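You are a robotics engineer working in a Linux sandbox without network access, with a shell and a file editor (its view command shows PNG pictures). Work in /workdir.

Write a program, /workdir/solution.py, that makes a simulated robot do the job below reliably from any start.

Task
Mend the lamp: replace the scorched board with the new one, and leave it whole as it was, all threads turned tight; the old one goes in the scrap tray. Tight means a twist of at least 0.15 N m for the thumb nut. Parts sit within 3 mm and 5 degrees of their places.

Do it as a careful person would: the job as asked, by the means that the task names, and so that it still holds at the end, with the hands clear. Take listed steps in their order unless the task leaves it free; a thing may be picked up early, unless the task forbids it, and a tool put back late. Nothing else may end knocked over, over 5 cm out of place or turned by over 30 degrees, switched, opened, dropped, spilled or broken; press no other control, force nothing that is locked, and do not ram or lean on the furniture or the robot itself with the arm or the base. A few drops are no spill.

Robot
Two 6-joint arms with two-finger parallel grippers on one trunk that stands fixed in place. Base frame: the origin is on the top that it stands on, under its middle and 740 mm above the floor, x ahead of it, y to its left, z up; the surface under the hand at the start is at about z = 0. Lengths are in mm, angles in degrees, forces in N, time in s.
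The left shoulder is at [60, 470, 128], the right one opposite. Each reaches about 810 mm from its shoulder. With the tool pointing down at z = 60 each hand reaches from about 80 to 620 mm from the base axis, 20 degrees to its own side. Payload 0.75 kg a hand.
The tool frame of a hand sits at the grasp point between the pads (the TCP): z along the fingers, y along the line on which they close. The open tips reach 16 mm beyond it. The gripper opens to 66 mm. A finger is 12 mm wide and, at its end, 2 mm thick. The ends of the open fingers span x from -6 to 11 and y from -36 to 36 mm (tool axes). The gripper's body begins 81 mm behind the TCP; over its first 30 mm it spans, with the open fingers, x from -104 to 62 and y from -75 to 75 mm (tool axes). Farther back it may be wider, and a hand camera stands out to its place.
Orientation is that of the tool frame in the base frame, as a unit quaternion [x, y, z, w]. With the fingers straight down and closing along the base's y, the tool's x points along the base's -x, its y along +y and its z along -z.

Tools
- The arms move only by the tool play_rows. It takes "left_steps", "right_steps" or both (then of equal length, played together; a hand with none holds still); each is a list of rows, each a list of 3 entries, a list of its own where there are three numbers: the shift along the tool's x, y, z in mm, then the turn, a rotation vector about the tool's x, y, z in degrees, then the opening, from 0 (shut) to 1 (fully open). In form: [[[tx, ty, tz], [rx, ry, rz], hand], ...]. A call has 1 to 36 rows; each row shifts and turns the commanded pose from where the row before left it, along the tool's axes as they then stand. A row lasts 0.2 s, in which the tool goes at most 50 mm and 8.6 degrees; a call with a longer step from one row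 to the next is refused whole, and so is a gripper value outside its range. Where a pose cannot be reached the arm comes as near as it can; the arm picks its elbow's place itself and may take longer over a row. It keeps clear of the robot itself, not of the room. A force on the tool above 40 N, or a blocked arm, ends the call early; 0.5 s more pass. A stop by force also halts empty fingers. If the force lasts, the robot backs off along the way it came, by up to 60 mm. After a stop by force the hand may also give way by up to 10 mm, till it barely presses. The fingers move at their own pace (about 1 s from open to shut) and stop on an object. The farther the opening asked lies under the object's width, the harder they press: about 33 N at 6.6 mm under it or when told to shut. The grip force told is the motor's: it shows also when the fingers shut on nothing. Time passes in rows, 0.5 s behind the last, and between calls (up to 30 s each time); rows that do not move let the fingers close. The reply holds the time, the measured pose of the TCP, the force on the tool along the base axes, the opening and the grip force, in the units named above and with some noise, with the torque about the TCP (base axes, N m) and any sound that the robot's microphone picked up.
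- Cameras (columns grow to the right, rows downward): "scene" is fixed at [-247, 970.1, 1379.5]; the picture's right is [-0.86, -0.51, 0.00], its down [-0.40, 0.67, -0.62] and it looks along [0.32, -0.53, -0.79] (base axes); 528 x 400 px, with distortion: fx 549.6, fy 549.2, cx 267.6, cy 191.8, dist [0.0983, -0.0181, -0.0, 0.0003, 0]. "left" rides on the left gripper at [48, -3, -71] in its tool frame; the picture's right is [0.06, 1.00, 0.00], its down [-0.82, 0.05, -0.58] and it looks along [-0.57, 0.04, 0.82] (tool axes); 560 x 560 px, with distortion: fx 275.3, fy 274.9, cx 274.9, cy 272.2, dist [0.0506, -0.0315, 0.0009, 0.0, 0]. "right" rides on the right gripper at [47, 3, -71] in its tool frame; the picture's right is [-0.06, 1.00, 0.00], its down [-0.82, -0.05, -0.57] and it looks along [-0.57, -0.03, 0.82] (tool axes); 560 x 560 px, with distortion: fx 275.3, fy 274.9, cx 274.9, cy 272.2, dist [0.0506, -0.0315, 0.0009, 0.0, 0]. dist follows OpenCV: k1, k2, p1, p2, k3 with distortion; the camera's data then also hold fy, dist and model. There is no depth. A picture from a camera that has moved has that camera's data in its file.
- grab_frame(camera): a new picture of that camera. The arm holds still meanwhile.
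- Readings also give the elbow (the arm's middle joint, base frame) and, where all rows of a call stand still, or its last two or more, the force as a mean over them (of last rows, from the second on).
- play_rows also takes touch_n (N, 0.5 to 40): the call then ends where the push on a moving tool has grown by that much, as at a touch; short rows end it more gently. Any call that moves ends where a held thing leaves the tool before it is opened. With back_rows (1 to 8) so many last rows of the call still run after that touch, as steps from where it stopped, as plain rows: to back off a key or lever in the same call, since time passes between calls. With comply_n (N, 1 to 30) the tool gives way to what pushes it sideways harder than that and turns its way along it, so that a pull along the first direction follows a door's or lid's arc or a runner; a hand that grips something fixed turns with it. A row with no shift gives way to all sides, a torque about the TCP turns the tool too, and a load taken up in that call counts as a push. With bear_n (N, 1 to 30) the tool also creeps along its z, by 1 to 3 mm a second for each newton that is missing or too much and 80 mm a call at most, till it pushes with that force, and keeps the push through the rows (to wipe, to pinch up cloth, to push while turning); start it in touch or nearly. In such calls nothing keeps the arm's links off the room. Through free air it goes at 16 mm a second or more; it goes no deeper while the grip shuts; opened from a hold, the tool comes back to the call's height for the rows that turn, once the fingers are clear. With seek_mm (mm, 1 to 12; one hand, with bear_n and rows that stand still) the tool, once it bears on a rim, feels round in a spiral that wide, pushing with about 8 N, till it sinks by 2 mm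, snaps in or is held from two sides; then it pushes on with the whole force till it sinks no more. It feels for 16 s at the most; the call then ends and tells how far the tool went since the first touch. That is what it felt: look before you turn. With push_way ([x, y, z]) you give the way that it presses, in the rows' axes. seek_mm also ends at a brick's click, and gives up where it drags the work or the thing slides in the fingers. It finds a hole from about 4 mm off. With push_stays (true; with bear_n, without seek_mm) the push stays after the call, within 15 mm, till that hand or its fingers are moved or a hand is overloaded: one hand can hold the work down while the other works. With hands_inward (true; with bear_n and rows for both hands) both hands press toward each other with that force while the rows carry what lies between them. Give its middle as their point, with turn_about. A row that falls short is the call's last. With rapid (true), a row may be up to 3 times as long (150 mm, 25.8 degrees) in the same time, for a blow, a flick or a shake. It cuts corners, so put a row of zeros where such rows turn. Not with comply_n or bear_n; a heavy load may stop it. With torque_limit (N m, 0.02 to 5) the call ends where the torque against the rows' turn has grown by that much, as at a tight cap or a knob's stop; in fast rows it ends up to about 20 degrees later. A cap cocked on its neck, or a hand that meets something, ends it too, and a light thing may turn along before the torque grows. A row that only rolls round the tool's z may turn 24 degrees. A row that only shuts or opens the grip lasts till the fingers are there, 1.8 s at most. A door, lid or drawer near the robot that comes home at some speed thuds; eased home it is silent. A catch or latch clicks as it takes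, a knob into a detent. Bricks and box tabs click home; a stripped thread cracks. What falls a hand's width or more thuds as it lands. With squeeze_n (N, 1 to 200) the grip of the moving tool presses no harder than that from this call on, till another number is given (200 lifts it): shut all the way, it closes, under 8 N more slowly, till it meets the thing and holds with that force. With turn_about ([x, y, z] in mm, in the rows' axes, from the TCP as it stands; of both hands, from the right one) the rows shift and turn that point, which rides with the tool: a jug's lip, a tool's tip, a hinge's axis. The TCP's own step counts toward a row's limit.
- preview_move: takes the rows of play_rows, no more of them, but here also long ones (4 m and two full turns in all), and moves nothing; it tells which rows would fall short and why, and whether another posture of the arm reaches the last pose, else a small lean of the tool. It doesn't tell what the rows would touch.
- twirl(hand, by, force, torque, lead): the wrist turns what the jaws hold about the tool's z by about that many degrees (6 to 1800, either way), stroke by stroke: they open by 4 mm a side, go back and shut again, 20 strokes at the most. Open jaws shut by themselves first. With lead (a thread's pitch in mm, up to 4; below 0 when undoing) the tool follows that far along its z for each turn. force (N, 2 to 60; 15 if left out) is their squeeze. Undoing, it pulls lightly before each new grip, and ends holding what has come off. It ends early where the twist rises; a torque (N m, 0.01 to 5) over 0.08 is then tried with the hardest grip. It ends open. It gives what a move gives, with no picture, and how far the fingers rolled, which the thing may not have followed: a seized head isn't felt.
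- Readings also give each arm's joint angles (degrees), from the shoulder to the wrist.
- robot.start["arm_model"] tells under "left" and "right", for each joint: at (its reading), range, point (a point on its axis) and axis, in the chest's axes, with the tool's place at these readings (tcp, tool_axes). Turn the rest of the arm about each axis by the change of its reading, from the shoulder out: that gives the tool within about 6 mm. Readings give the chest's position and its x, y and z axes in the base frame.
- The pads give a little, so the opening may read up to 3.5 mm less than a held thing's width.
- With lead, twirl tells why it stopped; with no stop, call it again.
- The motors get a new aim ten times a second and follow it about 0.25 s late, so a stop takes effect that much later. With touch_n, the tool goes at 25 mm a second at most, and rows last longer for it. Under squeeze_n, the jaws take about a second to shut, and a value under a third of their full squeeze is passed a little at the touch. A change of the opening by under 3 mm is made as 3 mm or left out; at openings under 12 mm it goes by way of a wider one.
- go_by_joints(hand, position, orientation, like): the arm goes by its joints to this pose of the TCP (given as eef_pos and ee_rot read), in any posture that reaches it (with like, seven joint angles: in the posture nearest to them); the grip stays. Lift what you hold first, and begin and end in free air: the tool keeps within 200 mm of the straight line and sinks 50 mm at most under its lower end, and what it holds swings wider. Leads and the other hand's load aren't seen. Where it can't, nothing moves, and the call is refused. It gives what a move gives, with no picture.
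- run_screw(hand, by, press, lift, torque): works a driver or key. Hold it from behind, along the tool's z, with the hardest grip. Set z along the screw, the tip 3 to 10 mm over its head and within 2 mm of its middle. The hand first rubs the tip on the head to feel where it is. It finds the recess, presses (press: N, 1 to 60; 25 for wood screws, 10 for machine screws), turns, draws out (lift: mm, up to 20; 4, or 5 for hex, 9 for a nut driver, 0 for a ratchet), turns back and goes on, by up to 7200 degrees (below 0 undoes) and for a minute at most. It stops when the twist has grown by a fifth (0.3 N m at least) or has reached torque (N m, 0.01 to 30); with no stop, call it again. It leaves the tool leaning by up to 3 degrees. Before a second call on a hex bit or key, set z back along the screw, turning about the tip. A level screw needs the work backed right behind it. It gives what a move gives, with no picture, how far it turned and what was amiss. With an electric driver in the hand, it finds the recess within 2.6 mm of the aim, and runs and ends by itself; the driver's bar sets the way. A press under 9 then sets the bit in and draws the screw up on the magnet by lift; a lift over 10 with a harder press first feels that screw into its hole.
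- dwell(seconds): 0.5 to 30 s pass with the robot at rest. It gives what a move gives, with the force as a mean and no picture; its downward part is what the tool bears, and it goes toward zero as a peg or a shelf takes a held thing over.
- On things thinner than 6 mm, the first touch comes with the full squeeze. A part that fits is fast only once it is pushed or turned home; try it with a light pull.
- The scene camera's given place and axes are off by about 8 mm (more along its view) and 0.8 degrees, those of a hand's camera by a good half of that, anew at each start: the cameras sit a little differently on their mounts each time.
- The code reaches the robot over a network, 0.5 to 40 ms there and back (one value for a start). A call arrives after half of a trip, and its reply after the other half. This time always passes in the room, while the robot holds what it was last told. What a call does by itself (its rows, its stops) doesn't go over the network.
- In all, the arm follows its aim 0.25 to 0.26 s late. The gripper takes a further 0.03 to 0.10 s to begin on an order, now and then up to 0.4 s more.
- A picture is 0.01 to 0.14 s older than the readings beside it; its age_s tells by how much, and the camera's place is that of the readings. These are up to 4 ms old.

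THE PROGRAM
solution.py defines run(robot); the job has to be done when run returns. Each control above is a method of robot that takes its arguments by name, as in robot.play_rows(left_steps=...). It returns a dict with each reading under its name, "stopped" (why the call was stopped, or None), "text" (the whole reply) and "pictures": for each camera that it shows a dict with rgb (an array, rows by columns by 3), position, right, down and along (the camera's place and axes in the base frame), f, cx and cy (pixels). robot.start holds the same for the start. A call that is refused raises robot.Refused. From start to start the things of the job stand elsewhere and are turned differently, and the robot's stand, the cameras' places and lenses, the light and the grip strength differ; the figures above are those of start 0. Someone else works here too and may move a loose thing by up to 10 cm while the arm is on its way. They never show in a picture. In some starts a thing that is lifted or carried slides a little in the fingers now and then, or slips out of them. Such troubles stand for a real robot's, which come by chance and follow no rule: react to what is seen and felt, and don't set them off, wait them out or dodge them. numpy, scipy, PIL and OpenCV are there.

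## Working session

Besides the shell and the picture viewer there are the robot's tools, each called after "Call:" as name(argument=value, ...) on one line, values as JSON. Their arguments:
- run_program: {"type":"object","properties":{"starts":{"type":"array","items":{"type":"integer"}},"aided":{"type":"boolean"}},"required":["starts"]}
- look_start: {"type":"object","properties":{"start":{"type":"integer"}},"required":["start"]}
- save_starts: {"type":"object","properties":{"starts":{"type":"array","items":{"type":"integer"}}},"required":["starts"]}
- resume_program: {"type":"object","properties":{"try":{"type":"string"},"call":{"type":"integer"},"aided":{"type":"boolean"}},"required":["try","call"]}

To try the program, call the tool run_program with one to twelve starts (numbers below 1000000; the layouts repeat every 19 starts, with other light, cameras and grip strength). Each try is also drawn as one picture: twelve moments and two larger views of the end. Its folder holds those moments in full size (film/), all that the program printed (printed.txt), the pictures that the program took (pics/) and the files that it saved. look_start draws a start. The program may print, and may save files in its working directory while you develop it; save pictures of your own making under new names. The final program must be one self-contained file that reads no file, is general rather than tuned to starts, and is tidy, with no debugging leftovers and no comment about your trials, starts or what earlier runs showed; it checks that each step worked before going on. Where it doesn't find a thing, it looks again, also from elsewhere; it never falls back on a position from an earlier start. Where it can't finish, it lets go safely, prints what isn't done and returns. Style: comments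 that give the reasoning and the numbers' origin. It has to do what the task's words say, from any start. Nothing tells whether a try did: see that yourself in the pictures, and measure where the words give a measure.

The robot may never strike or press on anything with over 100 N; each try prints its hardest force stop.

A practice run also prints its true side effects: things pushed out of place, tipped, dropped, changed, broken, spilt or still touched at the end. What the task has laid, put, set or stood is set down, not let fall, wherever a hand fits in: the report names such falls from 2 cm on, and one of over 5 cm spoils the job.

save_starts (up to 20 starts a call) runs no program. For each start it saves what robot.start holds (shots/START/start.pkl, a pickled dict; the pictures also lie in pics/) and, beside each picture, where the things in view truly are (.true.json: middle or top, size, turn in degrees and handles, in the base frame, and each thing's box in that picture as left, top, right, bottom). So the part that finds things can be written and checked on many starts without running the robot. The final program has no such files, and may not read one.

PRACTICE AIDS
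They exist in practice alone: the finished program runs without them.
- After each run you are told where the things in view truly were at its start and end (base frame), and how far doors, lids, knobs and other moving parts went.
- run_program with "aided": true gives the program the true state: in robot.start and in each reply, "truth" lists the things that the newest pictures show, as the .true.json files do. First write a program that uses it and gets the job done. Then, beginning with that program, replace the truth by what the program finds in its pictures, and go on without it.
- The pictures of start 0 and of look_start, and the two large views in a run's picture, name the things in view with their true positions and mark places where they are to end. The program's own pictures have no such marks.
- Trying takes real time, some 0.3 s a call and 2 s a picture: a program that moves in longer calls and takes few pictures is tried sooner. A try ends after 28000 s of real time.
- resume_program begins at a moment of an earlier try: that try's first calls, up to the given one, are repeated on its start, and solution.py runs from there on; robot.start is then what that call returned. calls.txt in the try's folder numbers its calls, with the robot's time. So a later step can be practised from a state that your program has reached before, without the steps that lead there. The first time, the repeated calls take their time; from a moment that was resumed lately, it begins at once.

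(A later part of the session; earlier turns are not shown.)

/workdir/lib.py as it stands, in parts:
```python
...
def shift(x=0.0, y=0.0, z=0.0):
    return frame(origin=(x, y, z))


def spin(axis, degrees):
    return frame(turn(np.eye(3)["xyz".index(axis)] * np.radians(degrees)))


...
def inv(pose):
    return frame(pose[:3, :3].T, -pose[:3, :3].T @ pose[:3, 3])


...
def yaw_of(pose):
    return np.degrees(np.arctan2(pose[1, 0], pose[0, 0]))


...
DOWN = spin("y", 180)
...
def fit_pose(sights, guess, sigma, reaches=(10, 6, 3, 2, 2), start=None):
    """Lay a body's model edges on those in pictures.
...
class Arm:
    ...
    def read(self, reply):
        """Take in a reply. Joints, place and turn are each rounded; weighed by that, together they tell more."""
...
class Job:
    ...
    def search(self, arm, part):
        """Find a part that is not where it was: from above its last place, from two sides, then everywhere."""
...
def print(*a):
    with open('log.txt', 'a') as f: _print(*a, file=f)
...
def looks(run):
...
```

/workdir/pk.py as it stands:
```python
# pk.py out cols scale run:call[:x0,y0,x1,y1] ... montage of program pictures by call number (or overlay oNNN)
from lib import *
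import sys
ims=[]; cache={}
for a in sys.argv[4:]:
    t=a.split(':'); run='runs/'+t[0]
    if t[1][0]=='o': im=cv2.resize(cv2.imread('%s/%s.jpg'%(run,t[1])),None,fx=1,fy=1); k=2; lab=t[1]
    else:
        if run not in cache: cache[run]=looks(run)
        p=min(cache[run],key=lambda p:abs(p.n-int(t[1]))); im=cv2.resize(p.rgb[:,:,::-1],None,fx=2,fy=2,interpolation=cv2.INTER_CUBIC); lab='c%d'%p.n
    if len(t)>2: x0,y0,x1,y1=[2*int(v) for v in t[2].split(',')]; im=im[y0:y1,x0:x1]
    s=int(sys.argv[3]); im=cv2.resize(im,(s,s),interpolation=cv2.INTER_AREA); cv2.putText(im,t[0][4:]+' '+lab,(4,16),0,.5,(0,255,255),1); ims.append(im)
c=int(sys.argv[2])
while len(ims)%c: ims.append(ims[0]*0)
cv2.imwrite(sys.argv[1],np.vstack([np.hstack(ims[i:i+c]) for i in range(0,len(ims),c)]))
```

View /workdir/v/a.png

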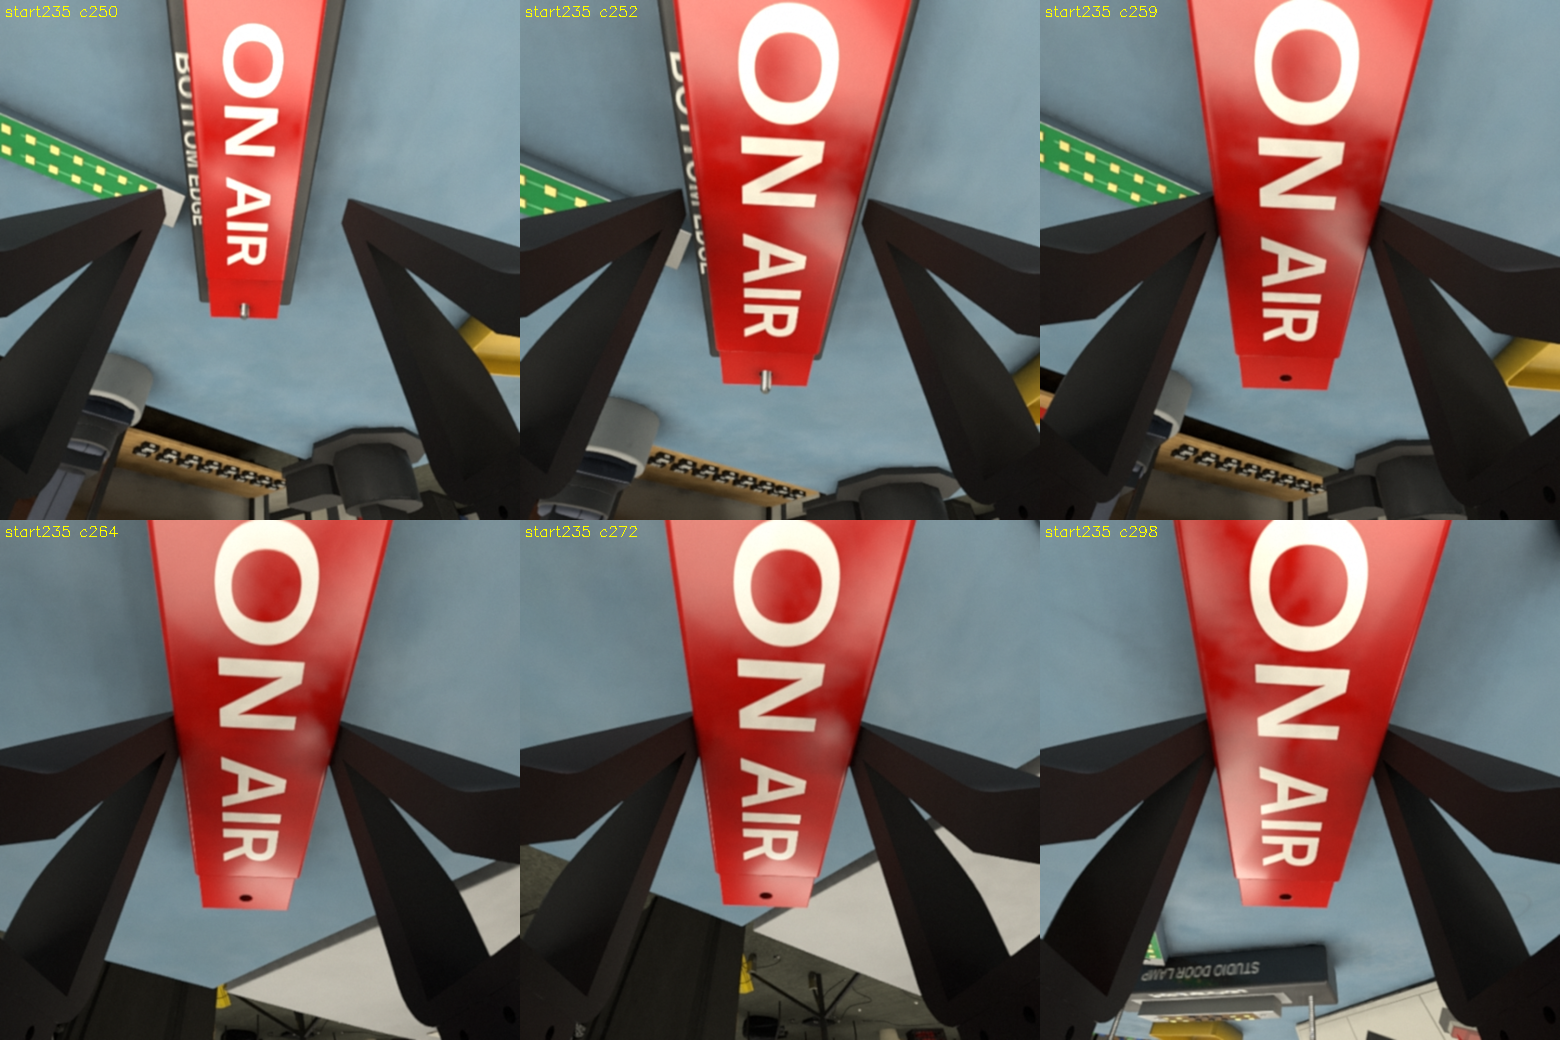

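```bash
cd /workdir; sed -n 400,432p src/f_job.py; cat src/c_parts.py; cat full.py; cat dev.py
```

```text
            poses.append(shift(z=1 - apply(pose, points)[:, 2].min()) @ pose)
        poses = [pose for pose in poses if self.has_room(arm, part, pose, inv(part.local), 0)] or poses
        pose = poses[arm.handiest([pose @ inv(part.local) for pose in poses])]
        arm.travel(raised(pose @ inv(part.local), TRAVEL_Z + 40))
        arm.move(shift(z=-2) @ pose @ inv(part.local), 8, 1)
        self.let_go(arm, part, OPEN)  # half open, the fingers would jam it between them
        part.put(levelled(pose, part.size[2] * face_down) @ spin("x", 180 * face_down))
        if face_down:
            self.turn_over(arm, part)

    def hold(self, arm, part):
        """Get the part into the hand, by its middle and squarely."""
        for _ in range(4):
            if part.on is not arm:
                grip = self.approach(arm, part)
                arm.settle(part.pose @ grip, 0.7, 1.0, part.size[0] / 2, 4)
                self.shut_on(arm, part.name, part.width(grip))
                if not self.lift(arm, part):
                    raise Mishap("the %s does not come off" % part.name)
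            if tilt_of(part.local @ DOWN) < 6 and abs(part.local[0, 3]) < 12:
                return self.check_load(arm, part)
            self.put_right(arm, part)
        raise Mishap("the %s cannot be gripped squarely" % part.name)

    def lower(self, arm, part, place, heights, stride, slack):
        """Lower the held part to these heights over place, and see at each that nothing holds either end up."""
        for height in heights:
            arm.move(shift(z=height) @ place @ inv(part.local), stride, 1)
            self.check_load(arm, part)
            ends = apply(part.pose, np.outer([-0.4, 0.4], [part.size[0], 0, 0]))
            print("lower", part.name, height, ends[:, 2] - place[2, 3], gap(shift(z=max(height, 0)) @ place, part.pose) * D)  #DBG
            if ends[:, 2].max() - place[2, 3] > max(height, 0) + slack:
                return False


# ---------------------------------------------------------------- the parts
# Each part's frame lies in the middle of its underside, x along its length. The sizes (mm) were
# measured in hand camera pictures. A box is its centre and its half sizes.

STUD_X, STUD_TOP, PIN_X, PIN_TOP, CASE_TOP = 103.0, 65.0, 56.0, 42.0, 32.0
CASE_BOX = ((0, 0, 16), (125, 40, 16))
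# Studs and pins, made wide enough that none gets between a finger's edges, or between a finger and a part.
POSTS = [((side * x, 0, top / 2), (7, 7, top / 2)) for x, top in ((STUD_X, STUD_TOP), (PIN_X, PIN_TOP)) for side in (-1, 1)]
BOARD_BOX = ((0, 0, 6), (70, 15, 6))
BOARD_MIDDLE, BOARD_ENDS = [((0, 0, 6), (50, 15, 6))], [((x, 0, 6), (10, 15, 6)) for x in (-60, 60)]
REFLECTOR_BARS = ([((0, y, 9), (115, 3.5, 9)) for y in (-22.5, 22.5)]
                  + [((x, 0, 9), (20.5, 26, 9)) for x in (-94.5, 94.5)])
FLANGE_BOX = ((0, 0, 2.5), (115, 26, 2.5))
DOME_BOX = ((0, 0, 9), (68, 25, 6))
NUT_BOX = ((0, 0, 8), (11, 11, 8))
TRAY_BOX = ((0, 0, 14), (100, 60, 14))
TRAY_WALLS = [((x, 0, 14), (2, 60, 14)) for x in (-98, 98)] + [((0, y, 14), (100, 2, 14)) for y in (-58, 58)]
TRAY_FLOOR = 4.0


def oblong(half_x, half_y, z, sense, pitch=3.0):
    """The four edges of a level oblong."""
    return np.vstack([line((side * half_x, -half_y, z), (side * half_x, half_y, z), (side, 0, 0), sense, pitch / 2)
                      for side in (-1, 1)]
                     + [line((-half_x, side * half_y, z), (half_x, side * half_y, z), (0, side, 0), sense, pitch)
                        for side in (-1, 1)])


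def placed(edges, pose):
    rotation = pose[:3, :3].T
    return np.hstack([apply(pose, edges[:, :3]), edges[:, 3:6] @ rotation, edges[:, 6:9] @ rotation, edges[:, 9:]])


def unhidden(edges, eye, covers, margin=1.5, beyond=False):
    return edges[~covered(eye, edges[:, :3], covers, margin, beyond)]


def wires(box, eye, solids):
    """Those of a box's twelve edges that the solids, a list of boxes, leave in sight."""
    centre, half = np.array(box, float)
    corners = [np.array(sides) for sides in itertools.product((-1, 1), repeat=3)]
    rows = [line(centre + a * half, centre + b * half, (a + b) / 2, ANY, 5.0 if a[0] != b[0] else 2.5)
            for a, b in itertools.combinations(corners, 2) if a @ b == 1]
    return unhidden(np.vstack(rows), eye, [(np.eye(4), solids)], -0.2)


def top_shows(eye):
    return eye[2] > 0.4 * np.linalg.norm(eye)


def nut_edges(eye):
    return np.vstack([ring((0, 0, 16), 10.9, ANY, 32), ring((0, 0, 16), 3.27, ANY, 12)])


def board_edges(eye):
    """The coloured middle, the pale ends, their holes and the eight outer LEDs, which no board has burnt."""
    ends, led = oblong(70, 14.8, 12, ANY), oblong(2.5, 2.5, 13.3, (0.6, 0.4, 0), 4.0)
    return np.vstack([oblong(50, 14.8, 12, ANY), ends[abs(ends[:, 0]) > 52]]
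                     + [ring((x, 0, 12), 3.25, DARK, 10) for x in (-PIN_X, PIN_X)]
                     + [placed(led, shift(x, y)) for x in (-42, -28, 28, 42) for y in (-7, 7)])


def board_askew(eye):
    return np.vstack([wires(BOARD_BOX, eye, [BOARD_BOX])] + [board_edges(eye)] * int(top_shows(eye)))


def reflector_askew(eye):
    return np.vstack([wires(((0, 0, 9), half), eye, REFLECTOR_BARS) for half in ((115, 26, 9), (74, 19, 9))])


def reflector_edges(eye):
    """The white top face; its sides and the window's walls are always darker."""
    return np.vstack([oblong(115, 26, 18, BRIGHT, 5.0), oblong(74, 19, 18, DARK, 5.0)])


def lens_edges(eye):
    """Flange and dome against their surroundings, and the upright strokes of ON AIR, which tell its ends apart."""
    flange = unhidden(outline(FLANGE_BOX, eye, RED), eye, [(np.eye(4), [DOME_BOX])], 0.0, True)
    dome = outline(DOME_BOX, eye, RED, 2.0)
    dome = unhidden(dome[dome[:, 2] > 8], eye, [(np.eye(4), [FLANGE_BOX])], 0.3, True)
    strokes = [line((x, -10, 15), (x, 10, 15), (side, 0, 0), PALE, 2.0)
               for x, side in ((-29.0, -1), (-9.9, 1), (25.7, -1), (30.4, 1), (34.7, -1))]
    return np.vstack([flange, dome] + ([ring((-43.75, 0, 15), 11.5, PALE)] + strokes) * int(top_shows(eye)))


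def case_edges(eye):
    edges = outline(CASE_BOX, eye, DARK, 3.0, 5.0)
    return np.vstack([edges[edges[:, 2] > 10], oblong(80, 20, CASE_TOP, BRIGHT, 5.0)])


def tray_edges(eye):
    """The rim where it stands against the table, without its round corners."""
    rim = oblong(100, 60, 28, YELLOW, 6.0)
    return rim[((abs(rim[:, 0]) < 86) | (abs(rim[:, 1]) < 46)) & (((eye - rim[:, :3]) * rim[:, 6:9]).sum(1) < 10)]


class Part:
    """A loose thing: its shape, and what it rests on or is held by (None: the table).

    It is searched for by a colour and the boxes that have it; period is the turn after which it is the same.
    A part that may fall and lie askew also has edges_askew, which hold for a view from any side."""

    def __init__(self, name, boxes, edges, period, colour=is_other, patch=None, edges_askew=None):
        self.name, self.boxes, self.edges, self.period, self.colour = name, boxes, edges, period, colour
        self.size = np.max([np.abs(centre) + half for centre, half in boxes], 0) * [2, 2, 1]
        self.patch, self.edges_askew = patch or boxes, edges_askew
        self.on, self.local, self.views = None, None, []

    def width(self, grip):
        """The size between the fingers, for a pose of the hand in the part's frame."""
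        return self.size[2] if abs(grip[2, 1]) > 0.7 else self.size[1]

    def corners(self):
        return np.array(list(itertools.product((-0.5, 0.5), (-0.5, 0.5), (0, 1)))) * self.size

    @property
    def pose(self):
        return self.local if self.on is None else self.on.pose @ self.local

    def put(self, pose, on=None, views=()):
        """Note where the part is now, and which pictures show it there."""
        self.on, self.local, self.views = on, pose if on is None else inv(on.pose) @ pose, list(views)


# A fingertip's corners in the tool's frame, and how its two visible long edges run back from
# them, per mm of z: fitted to hand camera pictures at several openings.
TIP_Z, TIP_NEAR, TIP_FAR, TIP_THICK = 16.0, 8.3, -1.55, 2.0
OUTER_RUN, INNER_RUN = np.array([0.199, 0.437, -1]), np.array([-0.366, 0.102, -1])


def finger_lines(width):
    """For the +y finger: near corner, far corner, and points far up its outer and inner edges."""
    near, far = np.array([TIP_NEAR, width / 2 - 0.13, TIP_Z]), np.array([TIP_FAR, width / 2 - 0.13, TIP_Z])
    back = near + [0, TIP_THICK, 0]
    return near, far, back + np.outer(np.linspace(0, 45, 16), OUTER_RUN), far + np.outer(np.linspace(0, 75, 26), INNER_RUN)


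def finger_edges(width):
    near, far, outer, inner = finger_lines(width)
    one = np.vstack([line(near - [1, 0, 0], far + [1, 0, 0], (0, -1, 0.3), DARK, 0.8),
                     line(outer[1], outer[10], (1, 0, 0), DARK, 1.5),
                     line(inner[1], inner[15], (0, -1, 0), DARK, 2.0)])
    return np.vstack([one, one * np.r_[[1, -1, 1] * 3, 1, 1, 1]])


def hand_points(width):
    """Points on both fingers' edges and on the front of the gripper's body, in the tool's frame."""
    near, _, outer, inner = finger_lines(width)
    body = [(x, y, -81) for x in np.linspace(-104, 62, 9) for y in (25, 50, 75)]
    one = np.vstack([near, outer, inner, np.c_[inner[:16, 0], outer[:, 1:]], body])
    return np.vstack([one, one * [1, -1, 1]])


def finger_mask(picture, mount, width):
    """The part of a hand camera's picture that the fingers may hide, with 4 pixels to spare."""
    mask = np.zeros(picture.rgb.shape[:2], np.uint8)
    near, _, outer, inner = finger_lines(width)
    for side in (-1, 1):
        tip, out, inside = (picture.pixel(apply(inv(mount), p * [1, side, 1])) for p in (near, outer, inner))
        wing = picture.centre[0] + side * picture.size[0]
        corners = [[wing, out[-1, 1]], [wing, 2 * picture.size[1]], [inside[-1, 0], 2 * picture.size[1]]]
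        cv2.fillPoly(mask, [np.round(np.vstack([tip, out, corners, inside[::-1]])).astype(np.int32)], 1)
    return cv2.dilate(mask, np.ones((9, 9), np.uint8))

# ---- practice wrapper: logs fits, saves overlays of poor ones, checkpoints before each step
_fit_pose = fit_pose; _last = [None]
def fit_pose(sights, *a, **k):
    f = _fit_pose(sights, *a, **k); _last[0] = sights[0]; return f
_fit = Job.fit; _quiet = [False]
def fit(self, picture, part, guess, sigma, *a, **k):
    t = time.process_time(); f = _fit(self, picture, part, guess, sigma, *a, **k); _n[0] += 1
    if _quiet[0]: return f
    print('    fit', _n[0], 'c%d' % self.left.robot.n, part.name, 'alone' if k.get('alone') or len(a) > 1 else '', round(f.share, 2), f.count, untwist(inv(guess) @ f.pose) * D, '%.2fs' % (time.process_time() - t))
    if f.share < 0.75 and not (k.get('alone') or len(a) > 1) and hasattr(picture, 'rgb'):
        cv2.imwrite('o%03d.jpg' % _n[0], overlay(picture, inv(picture.pose) @ f.pose, _last[0][2]))
    return f
Job.fit = fit
_hunt = Job.hunt
def hunt(self, picture, part, guess, sigma, *a):
    was = _quiet[0]; _quiet[0] = True; t = time.process_time(); f = _hunt(self, picture, part, guess, sigma, *a); _quiet[0] = was
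    if was: return f
    print('    fit', _n[0], 'c%d' % self.left.robot.n, part.name, round(f.share, 2), f.count, untwist(inv(guess) @ f.pose) * D, '%.2fs' % (time.process_time() - t))
    if f.share < 0.7: cv2.imwrite('o%03d.jpg' % _n[0], overlay(picture, inv(picture.pose) @ f.pose, _last[0][2]))
    return f
Job.hunt = hunt
_spot = Job.spot
def spot(self, picture, part, around, *a):
    _quiet[0] = True; t = time.process_time(); f = _spot(self, picture, part, around, *a); _quiet[0] = False
    if f.count: print('    spot', _n[0], 'c%d' % self.left.robot.n, part.name, round(f.share, 2), f.count, f.pose[:3, 3], round(yaw_of(f.pose), 1), round(tilt_of(f.pose), 1), '%.2fs' % (time.process_time() - t))
    return f
Job.spot = spot
_sf = Job.spot_fallen
def spot_fallen(self, pictures, part):
    _quiet[0] = True; t = time.process_time(); f = _sf(self, pictures, part); _quiet[0] = False
    print('    fallen c%d' % self.left.robot.n, part.name, round(f.share, 2), f.count, apply(f.pose, (0, 0, part.size[2] / 2)), round(yaw_of(f.pose), 1), round(tilt_of(f.pose), 1), '%.2fs' % (time.process_time() - t))
    truth(self.left.robot, part.name)
    return f
Job.spot_fallen = spot_fallen
_steps = Job.steps
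def steps(self):
    def wrapped(i, name, step):
        def g():
            r = self.left.robot
            print('STEP', i, name, 'call', r.n, 't', round(r.t))
            if not os.path.exists('ck_%d.pkl' % i): checkpoint(r, str(i), self)
            step()
            if i == 0: cv2.imwrite('map.png', np.dstack([self.table.bare * 255, np.clip(self.table.headroom, 0, 255), (self.table.headroom == 0) * 255]).astype(np.uint8)[::-1]); print([(p.name, untwist(p.pose)[[0, 1, 5]] * [1, 1, 57.3]) for p in self.lying()])
        return name, g
    return [wrapped(i, *s) for i, s in enumerate(_steps(self))][FIRST:LAST]
Job.steps = steps
FIRST, LAST, FROM = 0, 99, None
_run = run
def run(robot):
    global Job
    robot = Spy(robot)
    if FROM:
        job = restore(robot, '/workdir/runs/%s/ck_%d.pkl' % (FROM, FIRST))
        for arm in (job.left, job.right): arm.robot = robot
        Job.__new__ = lambda cls, *a: job; Job.__init__ = lambda s, r: None
    try: _run(robot)
    except Exception:
        import traceback; print(traceback.format_exc()); raise
    print('END call', robot.n, 't', robot.t)
PATCH = None
_restore = restore
def restore(robot, path):
    job = _restore(robot, path)
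    if PATCH:
        for arm in (job.left, job.right): arm.robot = robot; arm.read(robot.start)
        PATCH(job)
    return job


# ======================= practice harness (never in the final program)
import pickle, os, time
np.set_printoptions(precision=2, suppress=True, linewidth=200)
_print = print
def print(*a):
    with open('log.txt', 'a') as f: _print(*a, file=f)
if __name__ == 'lib': print = _print
D = np.array([1, 1, 1, 57.3, 57.3, 57.3])
_n = [0]
def overlay(picture, seen, edges, k=2):
    im = cv2.resize(picture.rgb[:, :, ::-1], None, fx=k, fy=k, interpolation=cv2.INTER_CUBIC)
    pts, px, nrm, w = measure_edges(picture, seen, edges(inv(seen)[:3, 3]), 2)
    if len(pts):
        u = picture.pixel(apply(seen, pts[:, :3])); g = (abs(((px - u) * nrm).sum(1)) < 1) & (w > .25)
        for a, b in zip(u, g):
            cv2.circle(im, tuple(int(v) for v in np.round(((a + .5) * k - .5) * 8)), 9, (0, 255, 0) if b else (255, 0, 255), -1, cv2.LINE_AA, 3)
    return im
class Spy:
    def __init__(s, robot):
        s._r = robot; s.start = robot.start; s.Refused = robot.Refused; s.n = 0; s.truth = robot.start.get('truth'); s.t = 0
    def __getattr__(s, name):
        f = getattr(s._r, name)
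        def g(**kw):
            r = f(**kw); s.n += 1; s.t = r.get('time', s.t)
            if r.get('truth'): s.truth = r['truth']
            if r.get('stopped') or name not in ('play_rows', 'grab_frame', 'dwell', 'go_by_joints'):
                print('  [call %d %s t=%.0f]' % (s.n, name, s.t), {k: v for k, v in kw.items() if 'steps' not in k}, ' / '.join(l for l in r['text'].split('\n') if not l.startswith(('left_', 'right_', 'chest', 'time', 'left joints', 'right joints'))))
            for l in r['text'].split('\n'):
                if 'sound' in l or 'heard' in l: print('  [call %d]' % s.n, l)
            return r
        return g
def truth(robot, *names):
    for t in robot.truth or []:
        if 'centre' in t and any(n in t['name'] for n in names): print('   truth', t['name'], t['centre'], t['yaw'], t['tilt'], t['size'] if 'scorch' in t['name'] else '')
def checkpoint(robot, name, state):
    class P(pickle.Pickler):
        def persistent_id(s, o):
            if o is robot: return 'robot'
            if isinstance(o, type) or type(o).__name__ == 'function':
                if globals().get(getattr(o, '__name__', '')) is o and getattr(o, '__module__', None) == Arm.__module__: return 'g:' + o.__name__
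            return None
    with open('ck_%s.pkl' % name, 'wb') as f: P(f).dump((robot.n, state))
    print('CHECKPOINT', name, 'call', robot.n, 't', robot.t)
def restore(robot, path):
    class U(pickle.Unpickler):
        def persistent_load(s, i): return robot if i == 'robot' else globals()[i[2:]]
    robot.n, state = U(open(path, 'rb')).load()
    fresh = dict(old=board_askew, new=board_askew, reflector=reflector_askew, lens=lens_edges)
    for p in state.parts + [getattr(state, 'between', state.case)]: p.edges_askew = None; p.views = getattr(p, 'views', [])
    for k, v in fresh.items(): getattr(state, k).edges_askew = v
    return state

if __name__ != 'lib':
    _look = Arm.look
    def look(self):
        p = _look(self)
        with open('looks.pkl', 'ab') as f: pickle.dump((self.robot.n, self.side, p.pose, p.hand, p.width, p.joints, self.robot.truth), f)
        return p
    Arm.look = look
def looks(run):
    import json, glob
    out = []
    with open(run + '/looks.pkl', 'rb') as f:
        while True:
            try: out.append(pickle.load(f))
            except EOFError: break
    files = sorted(glob.glob(run + '/pics/*.png'), key=lambda n: int(os.path.basename(n).split('_')[0]))
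    files = [n for n in files if not n.endswith('scene.png')][-len(out):]
    res = []
    for n, (k, side, pose, hand, width, joints, tr) in zip(files, out):
        d = json.load(open(n[:-3] + 'json')); d['rgb'] = cv2.imread(n)[:, :, ::-1].copy()
        p = Picture(d); p.pose, p.hand, p.width, p.joints, p.truth, p.n, p.file, p.side = pose, hand, width, joints, tr, k, n, side
        p.hidden = finger_mask(p, inv(hand) @ pose, width); res.append(p)
    for side in ('left', 'right'):
        mine = [p for p in res if p.side == side]
        if len(mine) > 1 and abs(mine[0].width - 24) < 4:
            for p in mine: p.balance = balance_of(mine[1])
    return res
```

```bash
cd /workdir; cat > t28.py <<'E'
from lib import *
import glob,re,sys
for run in sorted(glob.glob('runs/04[79]_start*')):
    L=open(run+'/log.txt').read()
    P={p.n:p for p in looks(run)}
    out=[]
    for name,part,edges in (('lens',3,lens_edges),('reflector',4,reflector_edges)):
        m=re.search(r'STEP %d .*?fit \d+ c(\d+) %s[^\n]*\nlift %s \[(.*?)\].*?fit \d+ c(\d+) %s (\S+) \d+ \[(.*?)\]'%(part,name,name,name),L,re.S)
        if not m: continue
        r=[]
        for n in (int(m[1]),int(m[3])):
            p=P[n]
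            best=None
            for a in (0,180):
                g=p.hand@DOWN@spin('z',a)@shift(z=-18)
                f=fit_pose([(p,p.pose,edges)],g,(4,4,3,1,3,3),(10,6,3,2,2))
                if best is None or f>best: best=f
            r.append((inv(p.hand)@best.pose)[2,3])
        out.append('%s before %.1f held %.1f  jump %s'%(name,r[0],r[1],m[5].split()[2]))
    print(run[5:],' | '.join(out))
E
python3 t28.py
```

```text
047_start210 lens before 18.2 held 17.6  jump 0.13 | reflector before 17.9 held 18.4  jump -0.05
047_start211 lens before 18.8 held 19.5  jump 0.02 | reflector before 18.1 held 18.3  jump -0.3
047_start212 lens before 18.6 held 18.2  jump 0.01 | reflector before 18.5 held 18.6  jump -0.43
047_start213 lens before 18.3 held 18.4  jump 0.88 | reflector before 17.8 held 17.6  jump 0.15
047_start214 lens before 18.0 held 18.3  jump -0.27 | reflector before 18.2 held 18.1  jump -0.17
047_start215 lens before 18.7 held 17.8  jump -0. | reflector before 17.8 held 17.9  jump 0.13
047_start216 lens before 17.6 held 17.6  jump 0.3 | reflector before 18.1 held 18.2  jump -0.01
047_start217 lens before 17.0 held 18.4  jump 0.01 | reflector before 18.1 held 18.1  jump -0.27
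047_start218 lens before 17.8 held 17.8  jump 0.18 | reflector before 18.6 held 18.1  jump 0.06
047_start219 lens before 18.5 held 18.5  jump -0.05 | reflector before 17.2 held 17.9  jump 0.08
047_start220 lens before 17.8 held 18.4  jump 0.24 | reflector before 18.8 held 18.5  jump -0.16
047_start221 lens before 17.6 held 17.6  jump 0.2 | reflector before 18.2 held 18.2  jump -0.22
049_start222 lens before 17.5 held 17.3  jump -0.06 | reflector before 18.5 held 18.5  jump 0.09
049_start223 lens before 18.7 held 18.6  jump -0.01 | reflector before 18.1 held 18.3  jump 0.14
049_start224 lens before 18.2 held 18.1  jump -0.14 | reflector before 19.0 held 17.9  jump -0.03
049_start225 lens before 18.7 held 17.2  jump -0.44 | reflector before 17.7 held 26.2  jump -7.44
049_start226 lens before 18.0 held 17.8  jump -0.05 | reflector before 18.0 held 18.4  jump 0.08
049_start227 lens before 17.3 held 17.6  jump 0.12 | reflector before 18.5 held 18.2  jump 0.36
049_start228 lens before 18.4 held 18.1  jump 0.21 | reflector before 17.9 held 17.9  jump 0.01
049_start229 lens before 19.0 held 18.5  jump 0.17 | reflector before 17.4 held 17.8  jump 0.27
049_start230 lens before 17.9 held 17.8  jump -0.03 | reflector before 18.4 held 18.7  jump 0.02
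049_start233 lens before 17.7 held 17.5  jump 0.12 | reflector before 19.0 held 18.3  jump -0.42
049_start235 lens before 18.5 held 16.1  jump 1.36
049_start237 lens before 19.0 held 16.8  jump 0.34 | reflector before 19.1 held 17.5  jump 0.19
```

```bash
cd /workdir; grep -n "STEP 10" runs/049_start226/log.txt; awk '/STEP 10/{f=1} f' runs/049_start226/log.txt | grep -v "spot " | cut -c1-170 | head -90
```

```text
239:STEP 10 turn the second nut tight call 548 t 742
251:STEP 10 turn the second nut tight call 580 t 779
281:STEP 10 turn the second nut tight call 663 t 887
297:STEP 10 turn the second nut tight call 709 t 938
313:STEP 10 turn the second nut tight call 755 t 989
STEP 10 turn the second nut tight call 548 t 742
CHECKPOINT 10 call 548 t 742.3
    fit 464 c553 second nut 0.96 44 [-0.14 -0.05 -0.01  0.   -0.   -0.  ] 0.01s
    fit 465 c555 second nut 0.86 41 [ 0.01  0.12  1.05 -0.   -0.01 -0.  ] 0.01s
    fit 480 c558 second nut 0.77 25 [-0.29  0.08  0.37 -0.03  0.21 -0.  ] 0.08s
    fit 481 c563 lamp case 0.94 82 [-0.28 -0.57  0.33 -0.05  0.   -0.07] 0.04s
    fit 482 c563 lamp case alone 0.5 29 [ 0.   -0.03  0.    0.   -0.    0.  ] 0.01s
    fit 483 c564 second nut 0.89 28 [ 0.85 -0.06 -1.83 -0.05  3.39  0.  ] 0.01s
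    fit 484 c568 second nut 0.91 29 [ 0.18  0.   -0.17 -0.02 -0.2   0.  ] 0.01s
    fit 485 c575 second nut 0.87 28 [ 0.48  0.   -0.15  0.07 -0.04  0.  ] 0.01s
lower second nut -1.5 [4.32 4.4 ] [-0.95 -0.13 -4.36  0.17  0.34 -0.34]
Could not turn the second nut tight: the second nut does not go on.
STEP 10 turn the second nut tight call 580 t 779
    fit 486 c581 second nut 0.91 29 [ 0.    0.02  0.02  0.06 -0.    0.  ] 0.01s
    fit 487 c584 lamp case 0.93 73 [-0.24 -0.22 -0.05 -0.03  0.01 -0.3 ] 0.03s
    fit 488 c584 lamp case alone 0.5 22 [ 0.   -0.02  0.    0.    0.    0.  ] 0.01s
    fit 489 c585 second nut 0.91 29 [ 0.03  0.01 -0.01  0.04 -0.08  0.  ] 0.01s
    fit 490 c589 second nut 0.87 28 [ 0.03  0.   -0.04  0.   -0.02  0.  ] 0.01s
    fit 491 c592 second nut 0.91 29 [ 0.23  0.02 -0.25  0.07 -0.07 -0.  ] 0.01s
lower second nut -1.5 [-0.3  -0.24] [0.4  0.55 0.27 0.19 0.07 0.08]
    fit 498 c595 lamp case 0.78 121 [ 0.65 -0.06 -0.14  0.06 -0.   -0.23] 0.26s
    fit 499 c595 lamp case alone 0.5 25 [ 0.05 -0.1   0.01  0.   -0.01  0.05] 0.01s
    fit 500 c595 second nut 0.96 44 [ 0.04 -0.16 -0.27  0.   -0.    0.  ] 0.01s
    fit 501 c599 second nut 0.96 44 [-0.16  0.03 -0.38  0.    0.    0.  ] 0.01s
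    fit 502 c601 second nut 0.96 44 [-0.06  0.08  0.34  0.   -0.   -0.  ] 0.01s
    fit 503 c604 second nut 0.96 44 [ 0.72  0.36 -0.04 -0.   -0.    0.  ] 0.01s
regrip 60.9 20.3 [-0.07  0.55 -0.81]
    fit 504 c613 second nut 0.96 44 [ 0.07  0.43 -0.92 -0.    0.    0.  ] 0.01s
regrip 60.0 20.3 [ 0.12 -0.94  0.39]
    fit 505 c620 second nut 0.96 44 [-0.13  1.47 -0.82 -0.    0.    0.  ] 0.01s
regrip 59.2 20.3 [-0.27 -0.29 -0.15]
    fit 506 c628 second nut 0.96 44 [ 0.16  1.45 -0.77 -0.    0.    0.  ] 0.01s
regrip 58.4 19.2 [-0.02 -0.3  -0.4 ]
    fit 507 c634 second nut 0.96 44 [ 0.33  1.31 -1.   -0.    0.    0.  ] 0.01s
regrip 57.4 18.9 [-0.32 -0.84  1.66]
    fit 508 c642 second nut 0.96 44 [ 0.53  3.51 -0.83 -0.    0.    0.  ] 0.01s
regrip 56.6 19.6 [ 0.04 -0.58  0.9 ]
    fit 509 c648 second nut 0.96 43 [ 0.29  3.38 -0.73 -0.    0.    0.  ] 0.01s
regrip 55.8 19.6 [-0.15 -1.49  1.91]
  [call 653 play_rows t=878] {'torque_limit': 0.15} stopped in row 33 (left hand): the torque grew by the amount asked; the commanded pose is now the measured one
    fit 516 c658 second nut 0.09 4 [ 0.12  0.42 -0.19 -0.    0.    0.  ] 0.05s
Could not turn the second nut tight: the second nut is not between the fingers.
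STEP 10 turn the second nut tight call 663 t 887
    fit 523 c667 second nut 0.19 9 [-1.19  1.17  0.14 -0.   -0.   -0.  ] 0.05s
    fit 538 c673 second nut 0.33 10 [ 1.6  -4.87 -0.63  0.    0.   -0.  ] 0.08s
    fit 547 c679 second nut 0.26 9 [-1.82 -1.21 -0.65  0.   -0.    0.  ] 0.05s
    fit 556 c685 second nut 0.22 9 [-0.81 -1.4  -0.14  0.   -0.   -0.  ] 0.05s
    fit 565 c691 second nut 0.24 13 [-1.57 -1.13 -0.14  0.   -0.   -0.  ] 0.05s
    fit 574 c697 second nut 0.28 11 [-1.25 -1.73  0.19  0.   -0.   -0.  ] 0.05s
    fit 589 c703 second nut 0.31 11 [-0.95 -2.22 -0.47  0.   -0.   -0.  ] 0.09s
Could not turn the second nut tight: the fingers do not get to the second nut.
STEP 10 turn the second nut tight call 709 t 938
    fit 604 c713 second nut 0.38 15 [-4.43  0.83  0.16  0.   -0.   -0.  ] 0.09s
    fit 613 c719 second nut 0.25 7 [-0.8  -1.09 -0.07  0.   -0.   -0.  ] 0.05s
    fit 622 c725 second nut 0.21 11 [-1.26 -1.   -0.13  0.   -0.   -0.  ] 0.05s
    fit 631 c731 second nut 0.19 8 [-1.55 -1.13  0.04  0.   -0.   -0.  ] 0.05s
    fit 640 c737 second nut 0.24 11 [-1.57 -1.03 -0.69 -0.   -0.    0.  ] 0.05s
    fit 649 c743 second nut 0.24 11 [-1.32 -1.42 -0.28  0.    0.   -0.  ] 0.05s
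    fit 658 c749 second nut 0.28 11 [-1.95 -1.25 -0.09  0.   -0.   -0.  ] 0.05s
Could not turn the second nut tight: the fingers do not get to the second nut.
STEP 10 turn the second nut tight call 755 t 989
    fit 667 c759 second nut 0.32 12 [-1.06 -1.81 -0.9   0.    0.    0.  ] 0.05s
    fit 688 c765 second nut 0.96 44 [-5.01 10.08 -0.75 -0.   -0.    0.  ] 0.12s
    fit 689 c769 second nut 0.96 43 [ 0.1   0.08 -0.28  0.   -0.    0.  ] 0.01s
    fit 690 c771 second nut 0.91 43 [-0.21 -0.1   0.44  0.    0.   -0.  ] 0.01s
    fit 691 c774 second nut 0.92 43 [ 0.53  0.14  0.08 -0.    0.    0.  ] 0.01s
regrip 55.3 19.6 [-0.08 -0.36  0.54]
  [call 776 play_rows t=1012] {'torque_limit': 0.15} stopped in row 14 (left hand): the torque grew by the amount asked; the commanded pose is now the measured one
    fit 692 c781 second nut 0.96 44 [-0.61  0.08 -0.3  -0.   -0.   -0.  ] 0.01s
regrip 55.0 19.2 [-1.83 -0.11 -0.48]
   tw 0.23 lag 1.64 at 68.1 19.2 [1.9, -6.7, -1.0]
   tw 0.3 lag 2.03 at 65.5 19.2 [0.6, -3.1, -0.5]
twists [0.23, 0.3] 19.2
wound 2162.878840557477 55.036546254770144
STEP 11 slide the lamp back to its place call 787 t 1023
CHECKPOINT 11 call 787 t 1023.3
    fit 693 c793 lamp case 0.99 297 [-0.84 -0.99  0.02 -0.03 -0.04 -0.41] 0.04s
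    fit 694 c793 lamp case alone 0.67 76 [ 0.05 -0.02  0.   -0.    0.01 -0.  ] 0.01s
drag [ 5.18 -2.64  0.82 -1.14 -0.62  0.16] [-12.6, 19.1, 2.6]
drag [ 1.61  0.72  0.87  0.06 -0.16  0.85] [-8.2, 11.1, -1.1]
drag [ 1.56  0.98  0.91  0.07 -0.12  0.87] [-5.4, 7.1, -6.3]
    fit 695 c805 lamp case 0.97 295 [-0.33 -0.12  0.36 -0.05 -0.04  0.18] 0.05s
    fit 696 c805 lamp case alone 0.0 73 [ 0.   -0.02 -0.01  0.    0.01  0.01] 0.01s
STEP 12 look the lamp over call 806 t 1049
CHECKPOINT 12 call 806 t 1049.2
    fit 697 c809 lamp case 0.95 323 [ 0.45  0.13 -0.87  0.01 -0.08  0.01] 0.05s
    fit 698 c809 lamp case alone 0.82 24 [-0.03 -0.06 -0.    0.    0.   -0.02] 0.01s
The lamp is mended.
END call 810 t 1055.4
```

```bash
cd /workdir; python3 pk.py v/a.png 3 480 049_start226:634 049_start226:642 049_start226:648 049_start226:658 049_start226:667 049_start226:765; python3 -c "
from lib import *
for p in looks('runs/049_start226'):
    if 594<p.n<672: print(p.n, p.hand[:3,3].round(1), round(yaw_of(p.hand)), p.width, [(t['centre'],t['yaw']) for t in p.truth if 'centre' in t and ('case' in t['name'] or 'housing' in t['name'])])
"; cat src/a_base.py
```

```text
595 [283.9   3.9 125.3] 110 37.1 [([278.0, 104.0, 33.0], -85.0)]
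599 [286.6  -0.5 129.6] 124 37.1 [([278.0, 104.0, 33.0], -85.0)]
601 [286.9  -1.   78.1] 125 37.1 [([278.0, 104.0, 33.0], -85.0)]
604 [286.1  -0.4  77.1] -88 37.1 [([278.0, 104.0, 33.0], -85.0)]
613 [285.7  -1.1  79.2] -88 38.5 [([277.0, 105.0, 33.0], -85.0)]
620 [285.3  -0.2  78. ] -88 38.5 [([277.0, 105.0, 33.0], -85.0)]
628 [284.6  -1.4  78.3] -88 38.1 [([276.0, 105.0, 33.0], -86.0)]
634 [283.1  -0.8  76.6] -88 38.1 [([275.0, 105.0, 33.0], -86.0)]
642 [281.5   1.   73.7] -88 38.1 [([273.0, 105.0, 33.0], -87.0)]
648 [277.7   1.4  75. ] -89 38.1 [([272.0, 106.0, 33.0], -88.0)]
658 [265.9  -1.5  73.5] 52 38.1 [([268.0, 106.0, 33.0], -90.0)]
667 [275.5   0.8 125.6] 112 36.0 [([268.0, 106.0, 33.0], -90.0)]
669 [245.9 156.5 265.5] 121 36.0 [([268.0, 106.0, 33.0], -90.0)]
import contextlib
import itertools

import cv2
import numpy as np
from scipy.optimize import least_squares
from scipy.spatial.transform import Rotation


class Mishap(Exception):
    """A step did not work; it may be tried again."""


# ---------------------------------------------------------------- geometry

def turn(vector):
    return cv2.Rodrigues(np.array(vector, float))[0]


def rotvec(matrix):
    return Rotation.from_matrix(matrix).as_rotvec()


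def frame(rotation=np.eye(3), origin=(0, 0, 0)):
    pose = np.eye(4)
    pose[:3, :3] = rotation
    pose[:3, 3] = origin
    return pose


def shift(x=0.0, y=0.0, z=0.0):
    return frame(origin=(x, y, z))


def spin(axis, degrees):
    return frame(turn(np.eye(3)["xyz".index(axis)] * np.radians(degrees)))


def flat(x, y, yaw, z=0.0):
    """The pose of something that lies level."""
    return shift(x, y, z) @ spin("z", yaw)


def inv(pose):
    return frame(pose[:3, :3].T, -pose[:3, :3].T @ pose[:3, 3])


def apply(pose, points):
    return np.asarray(points, float) @ pose[:3, :3].T + pose[:3, 3]


def twist(six):
    return frame(turn(six[3:]), six[:3])


def untwist(pose):
    return np.r_[pose[:3, 3], rotvec(pose[:3, :3])]


def unit(v):
    return v / np.maximum(np.linalg.norm(v, axis=-1, keepdims=True), 1e-12)


def yaw_of(pose):
    return np.degrees(np.arctan2(pose[1, 0], pose[0, 0]))


def tilt_of(pose):
    return np.degrees(np.arccos(np.clip(pose[2, 2], -1, 1)))


def levelled(pose, z):
    return flat(pose[0, 3], pose[1, 3], yaw_of(pose), z)


def raised(pose, z):
    """The same pose, lifted to z if it lies lower."""
    return shift(z=max(0.0, z - pose[2, 3])) @ pose


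def wrap(degrees, period=360.0):
    return (degrees + period / 2) % period - period / 2


def gap(goal, pose):
    """What is missing from pose to goal, along and about the base's axes (mm, radians)."""
    return np.r_[goal[:3, 3] - pose[:3, 3], rotvec(goal[:3, :3] @ pose[:3, :3].T)]


def apart(a, b):
    """Distance of two poses, seen from above."""
    return float(np.hypot(*(a[:2, 3] - b[:2, 3])))


TO_RADIANS = np.r_[1, 1, 1, [np.pi / 180] * 3]  # for three lengths and three angles

# Fingers straight down; the camera then looks along the +x of the frame that this is put on.
DOWN = spin("y", 180)
```

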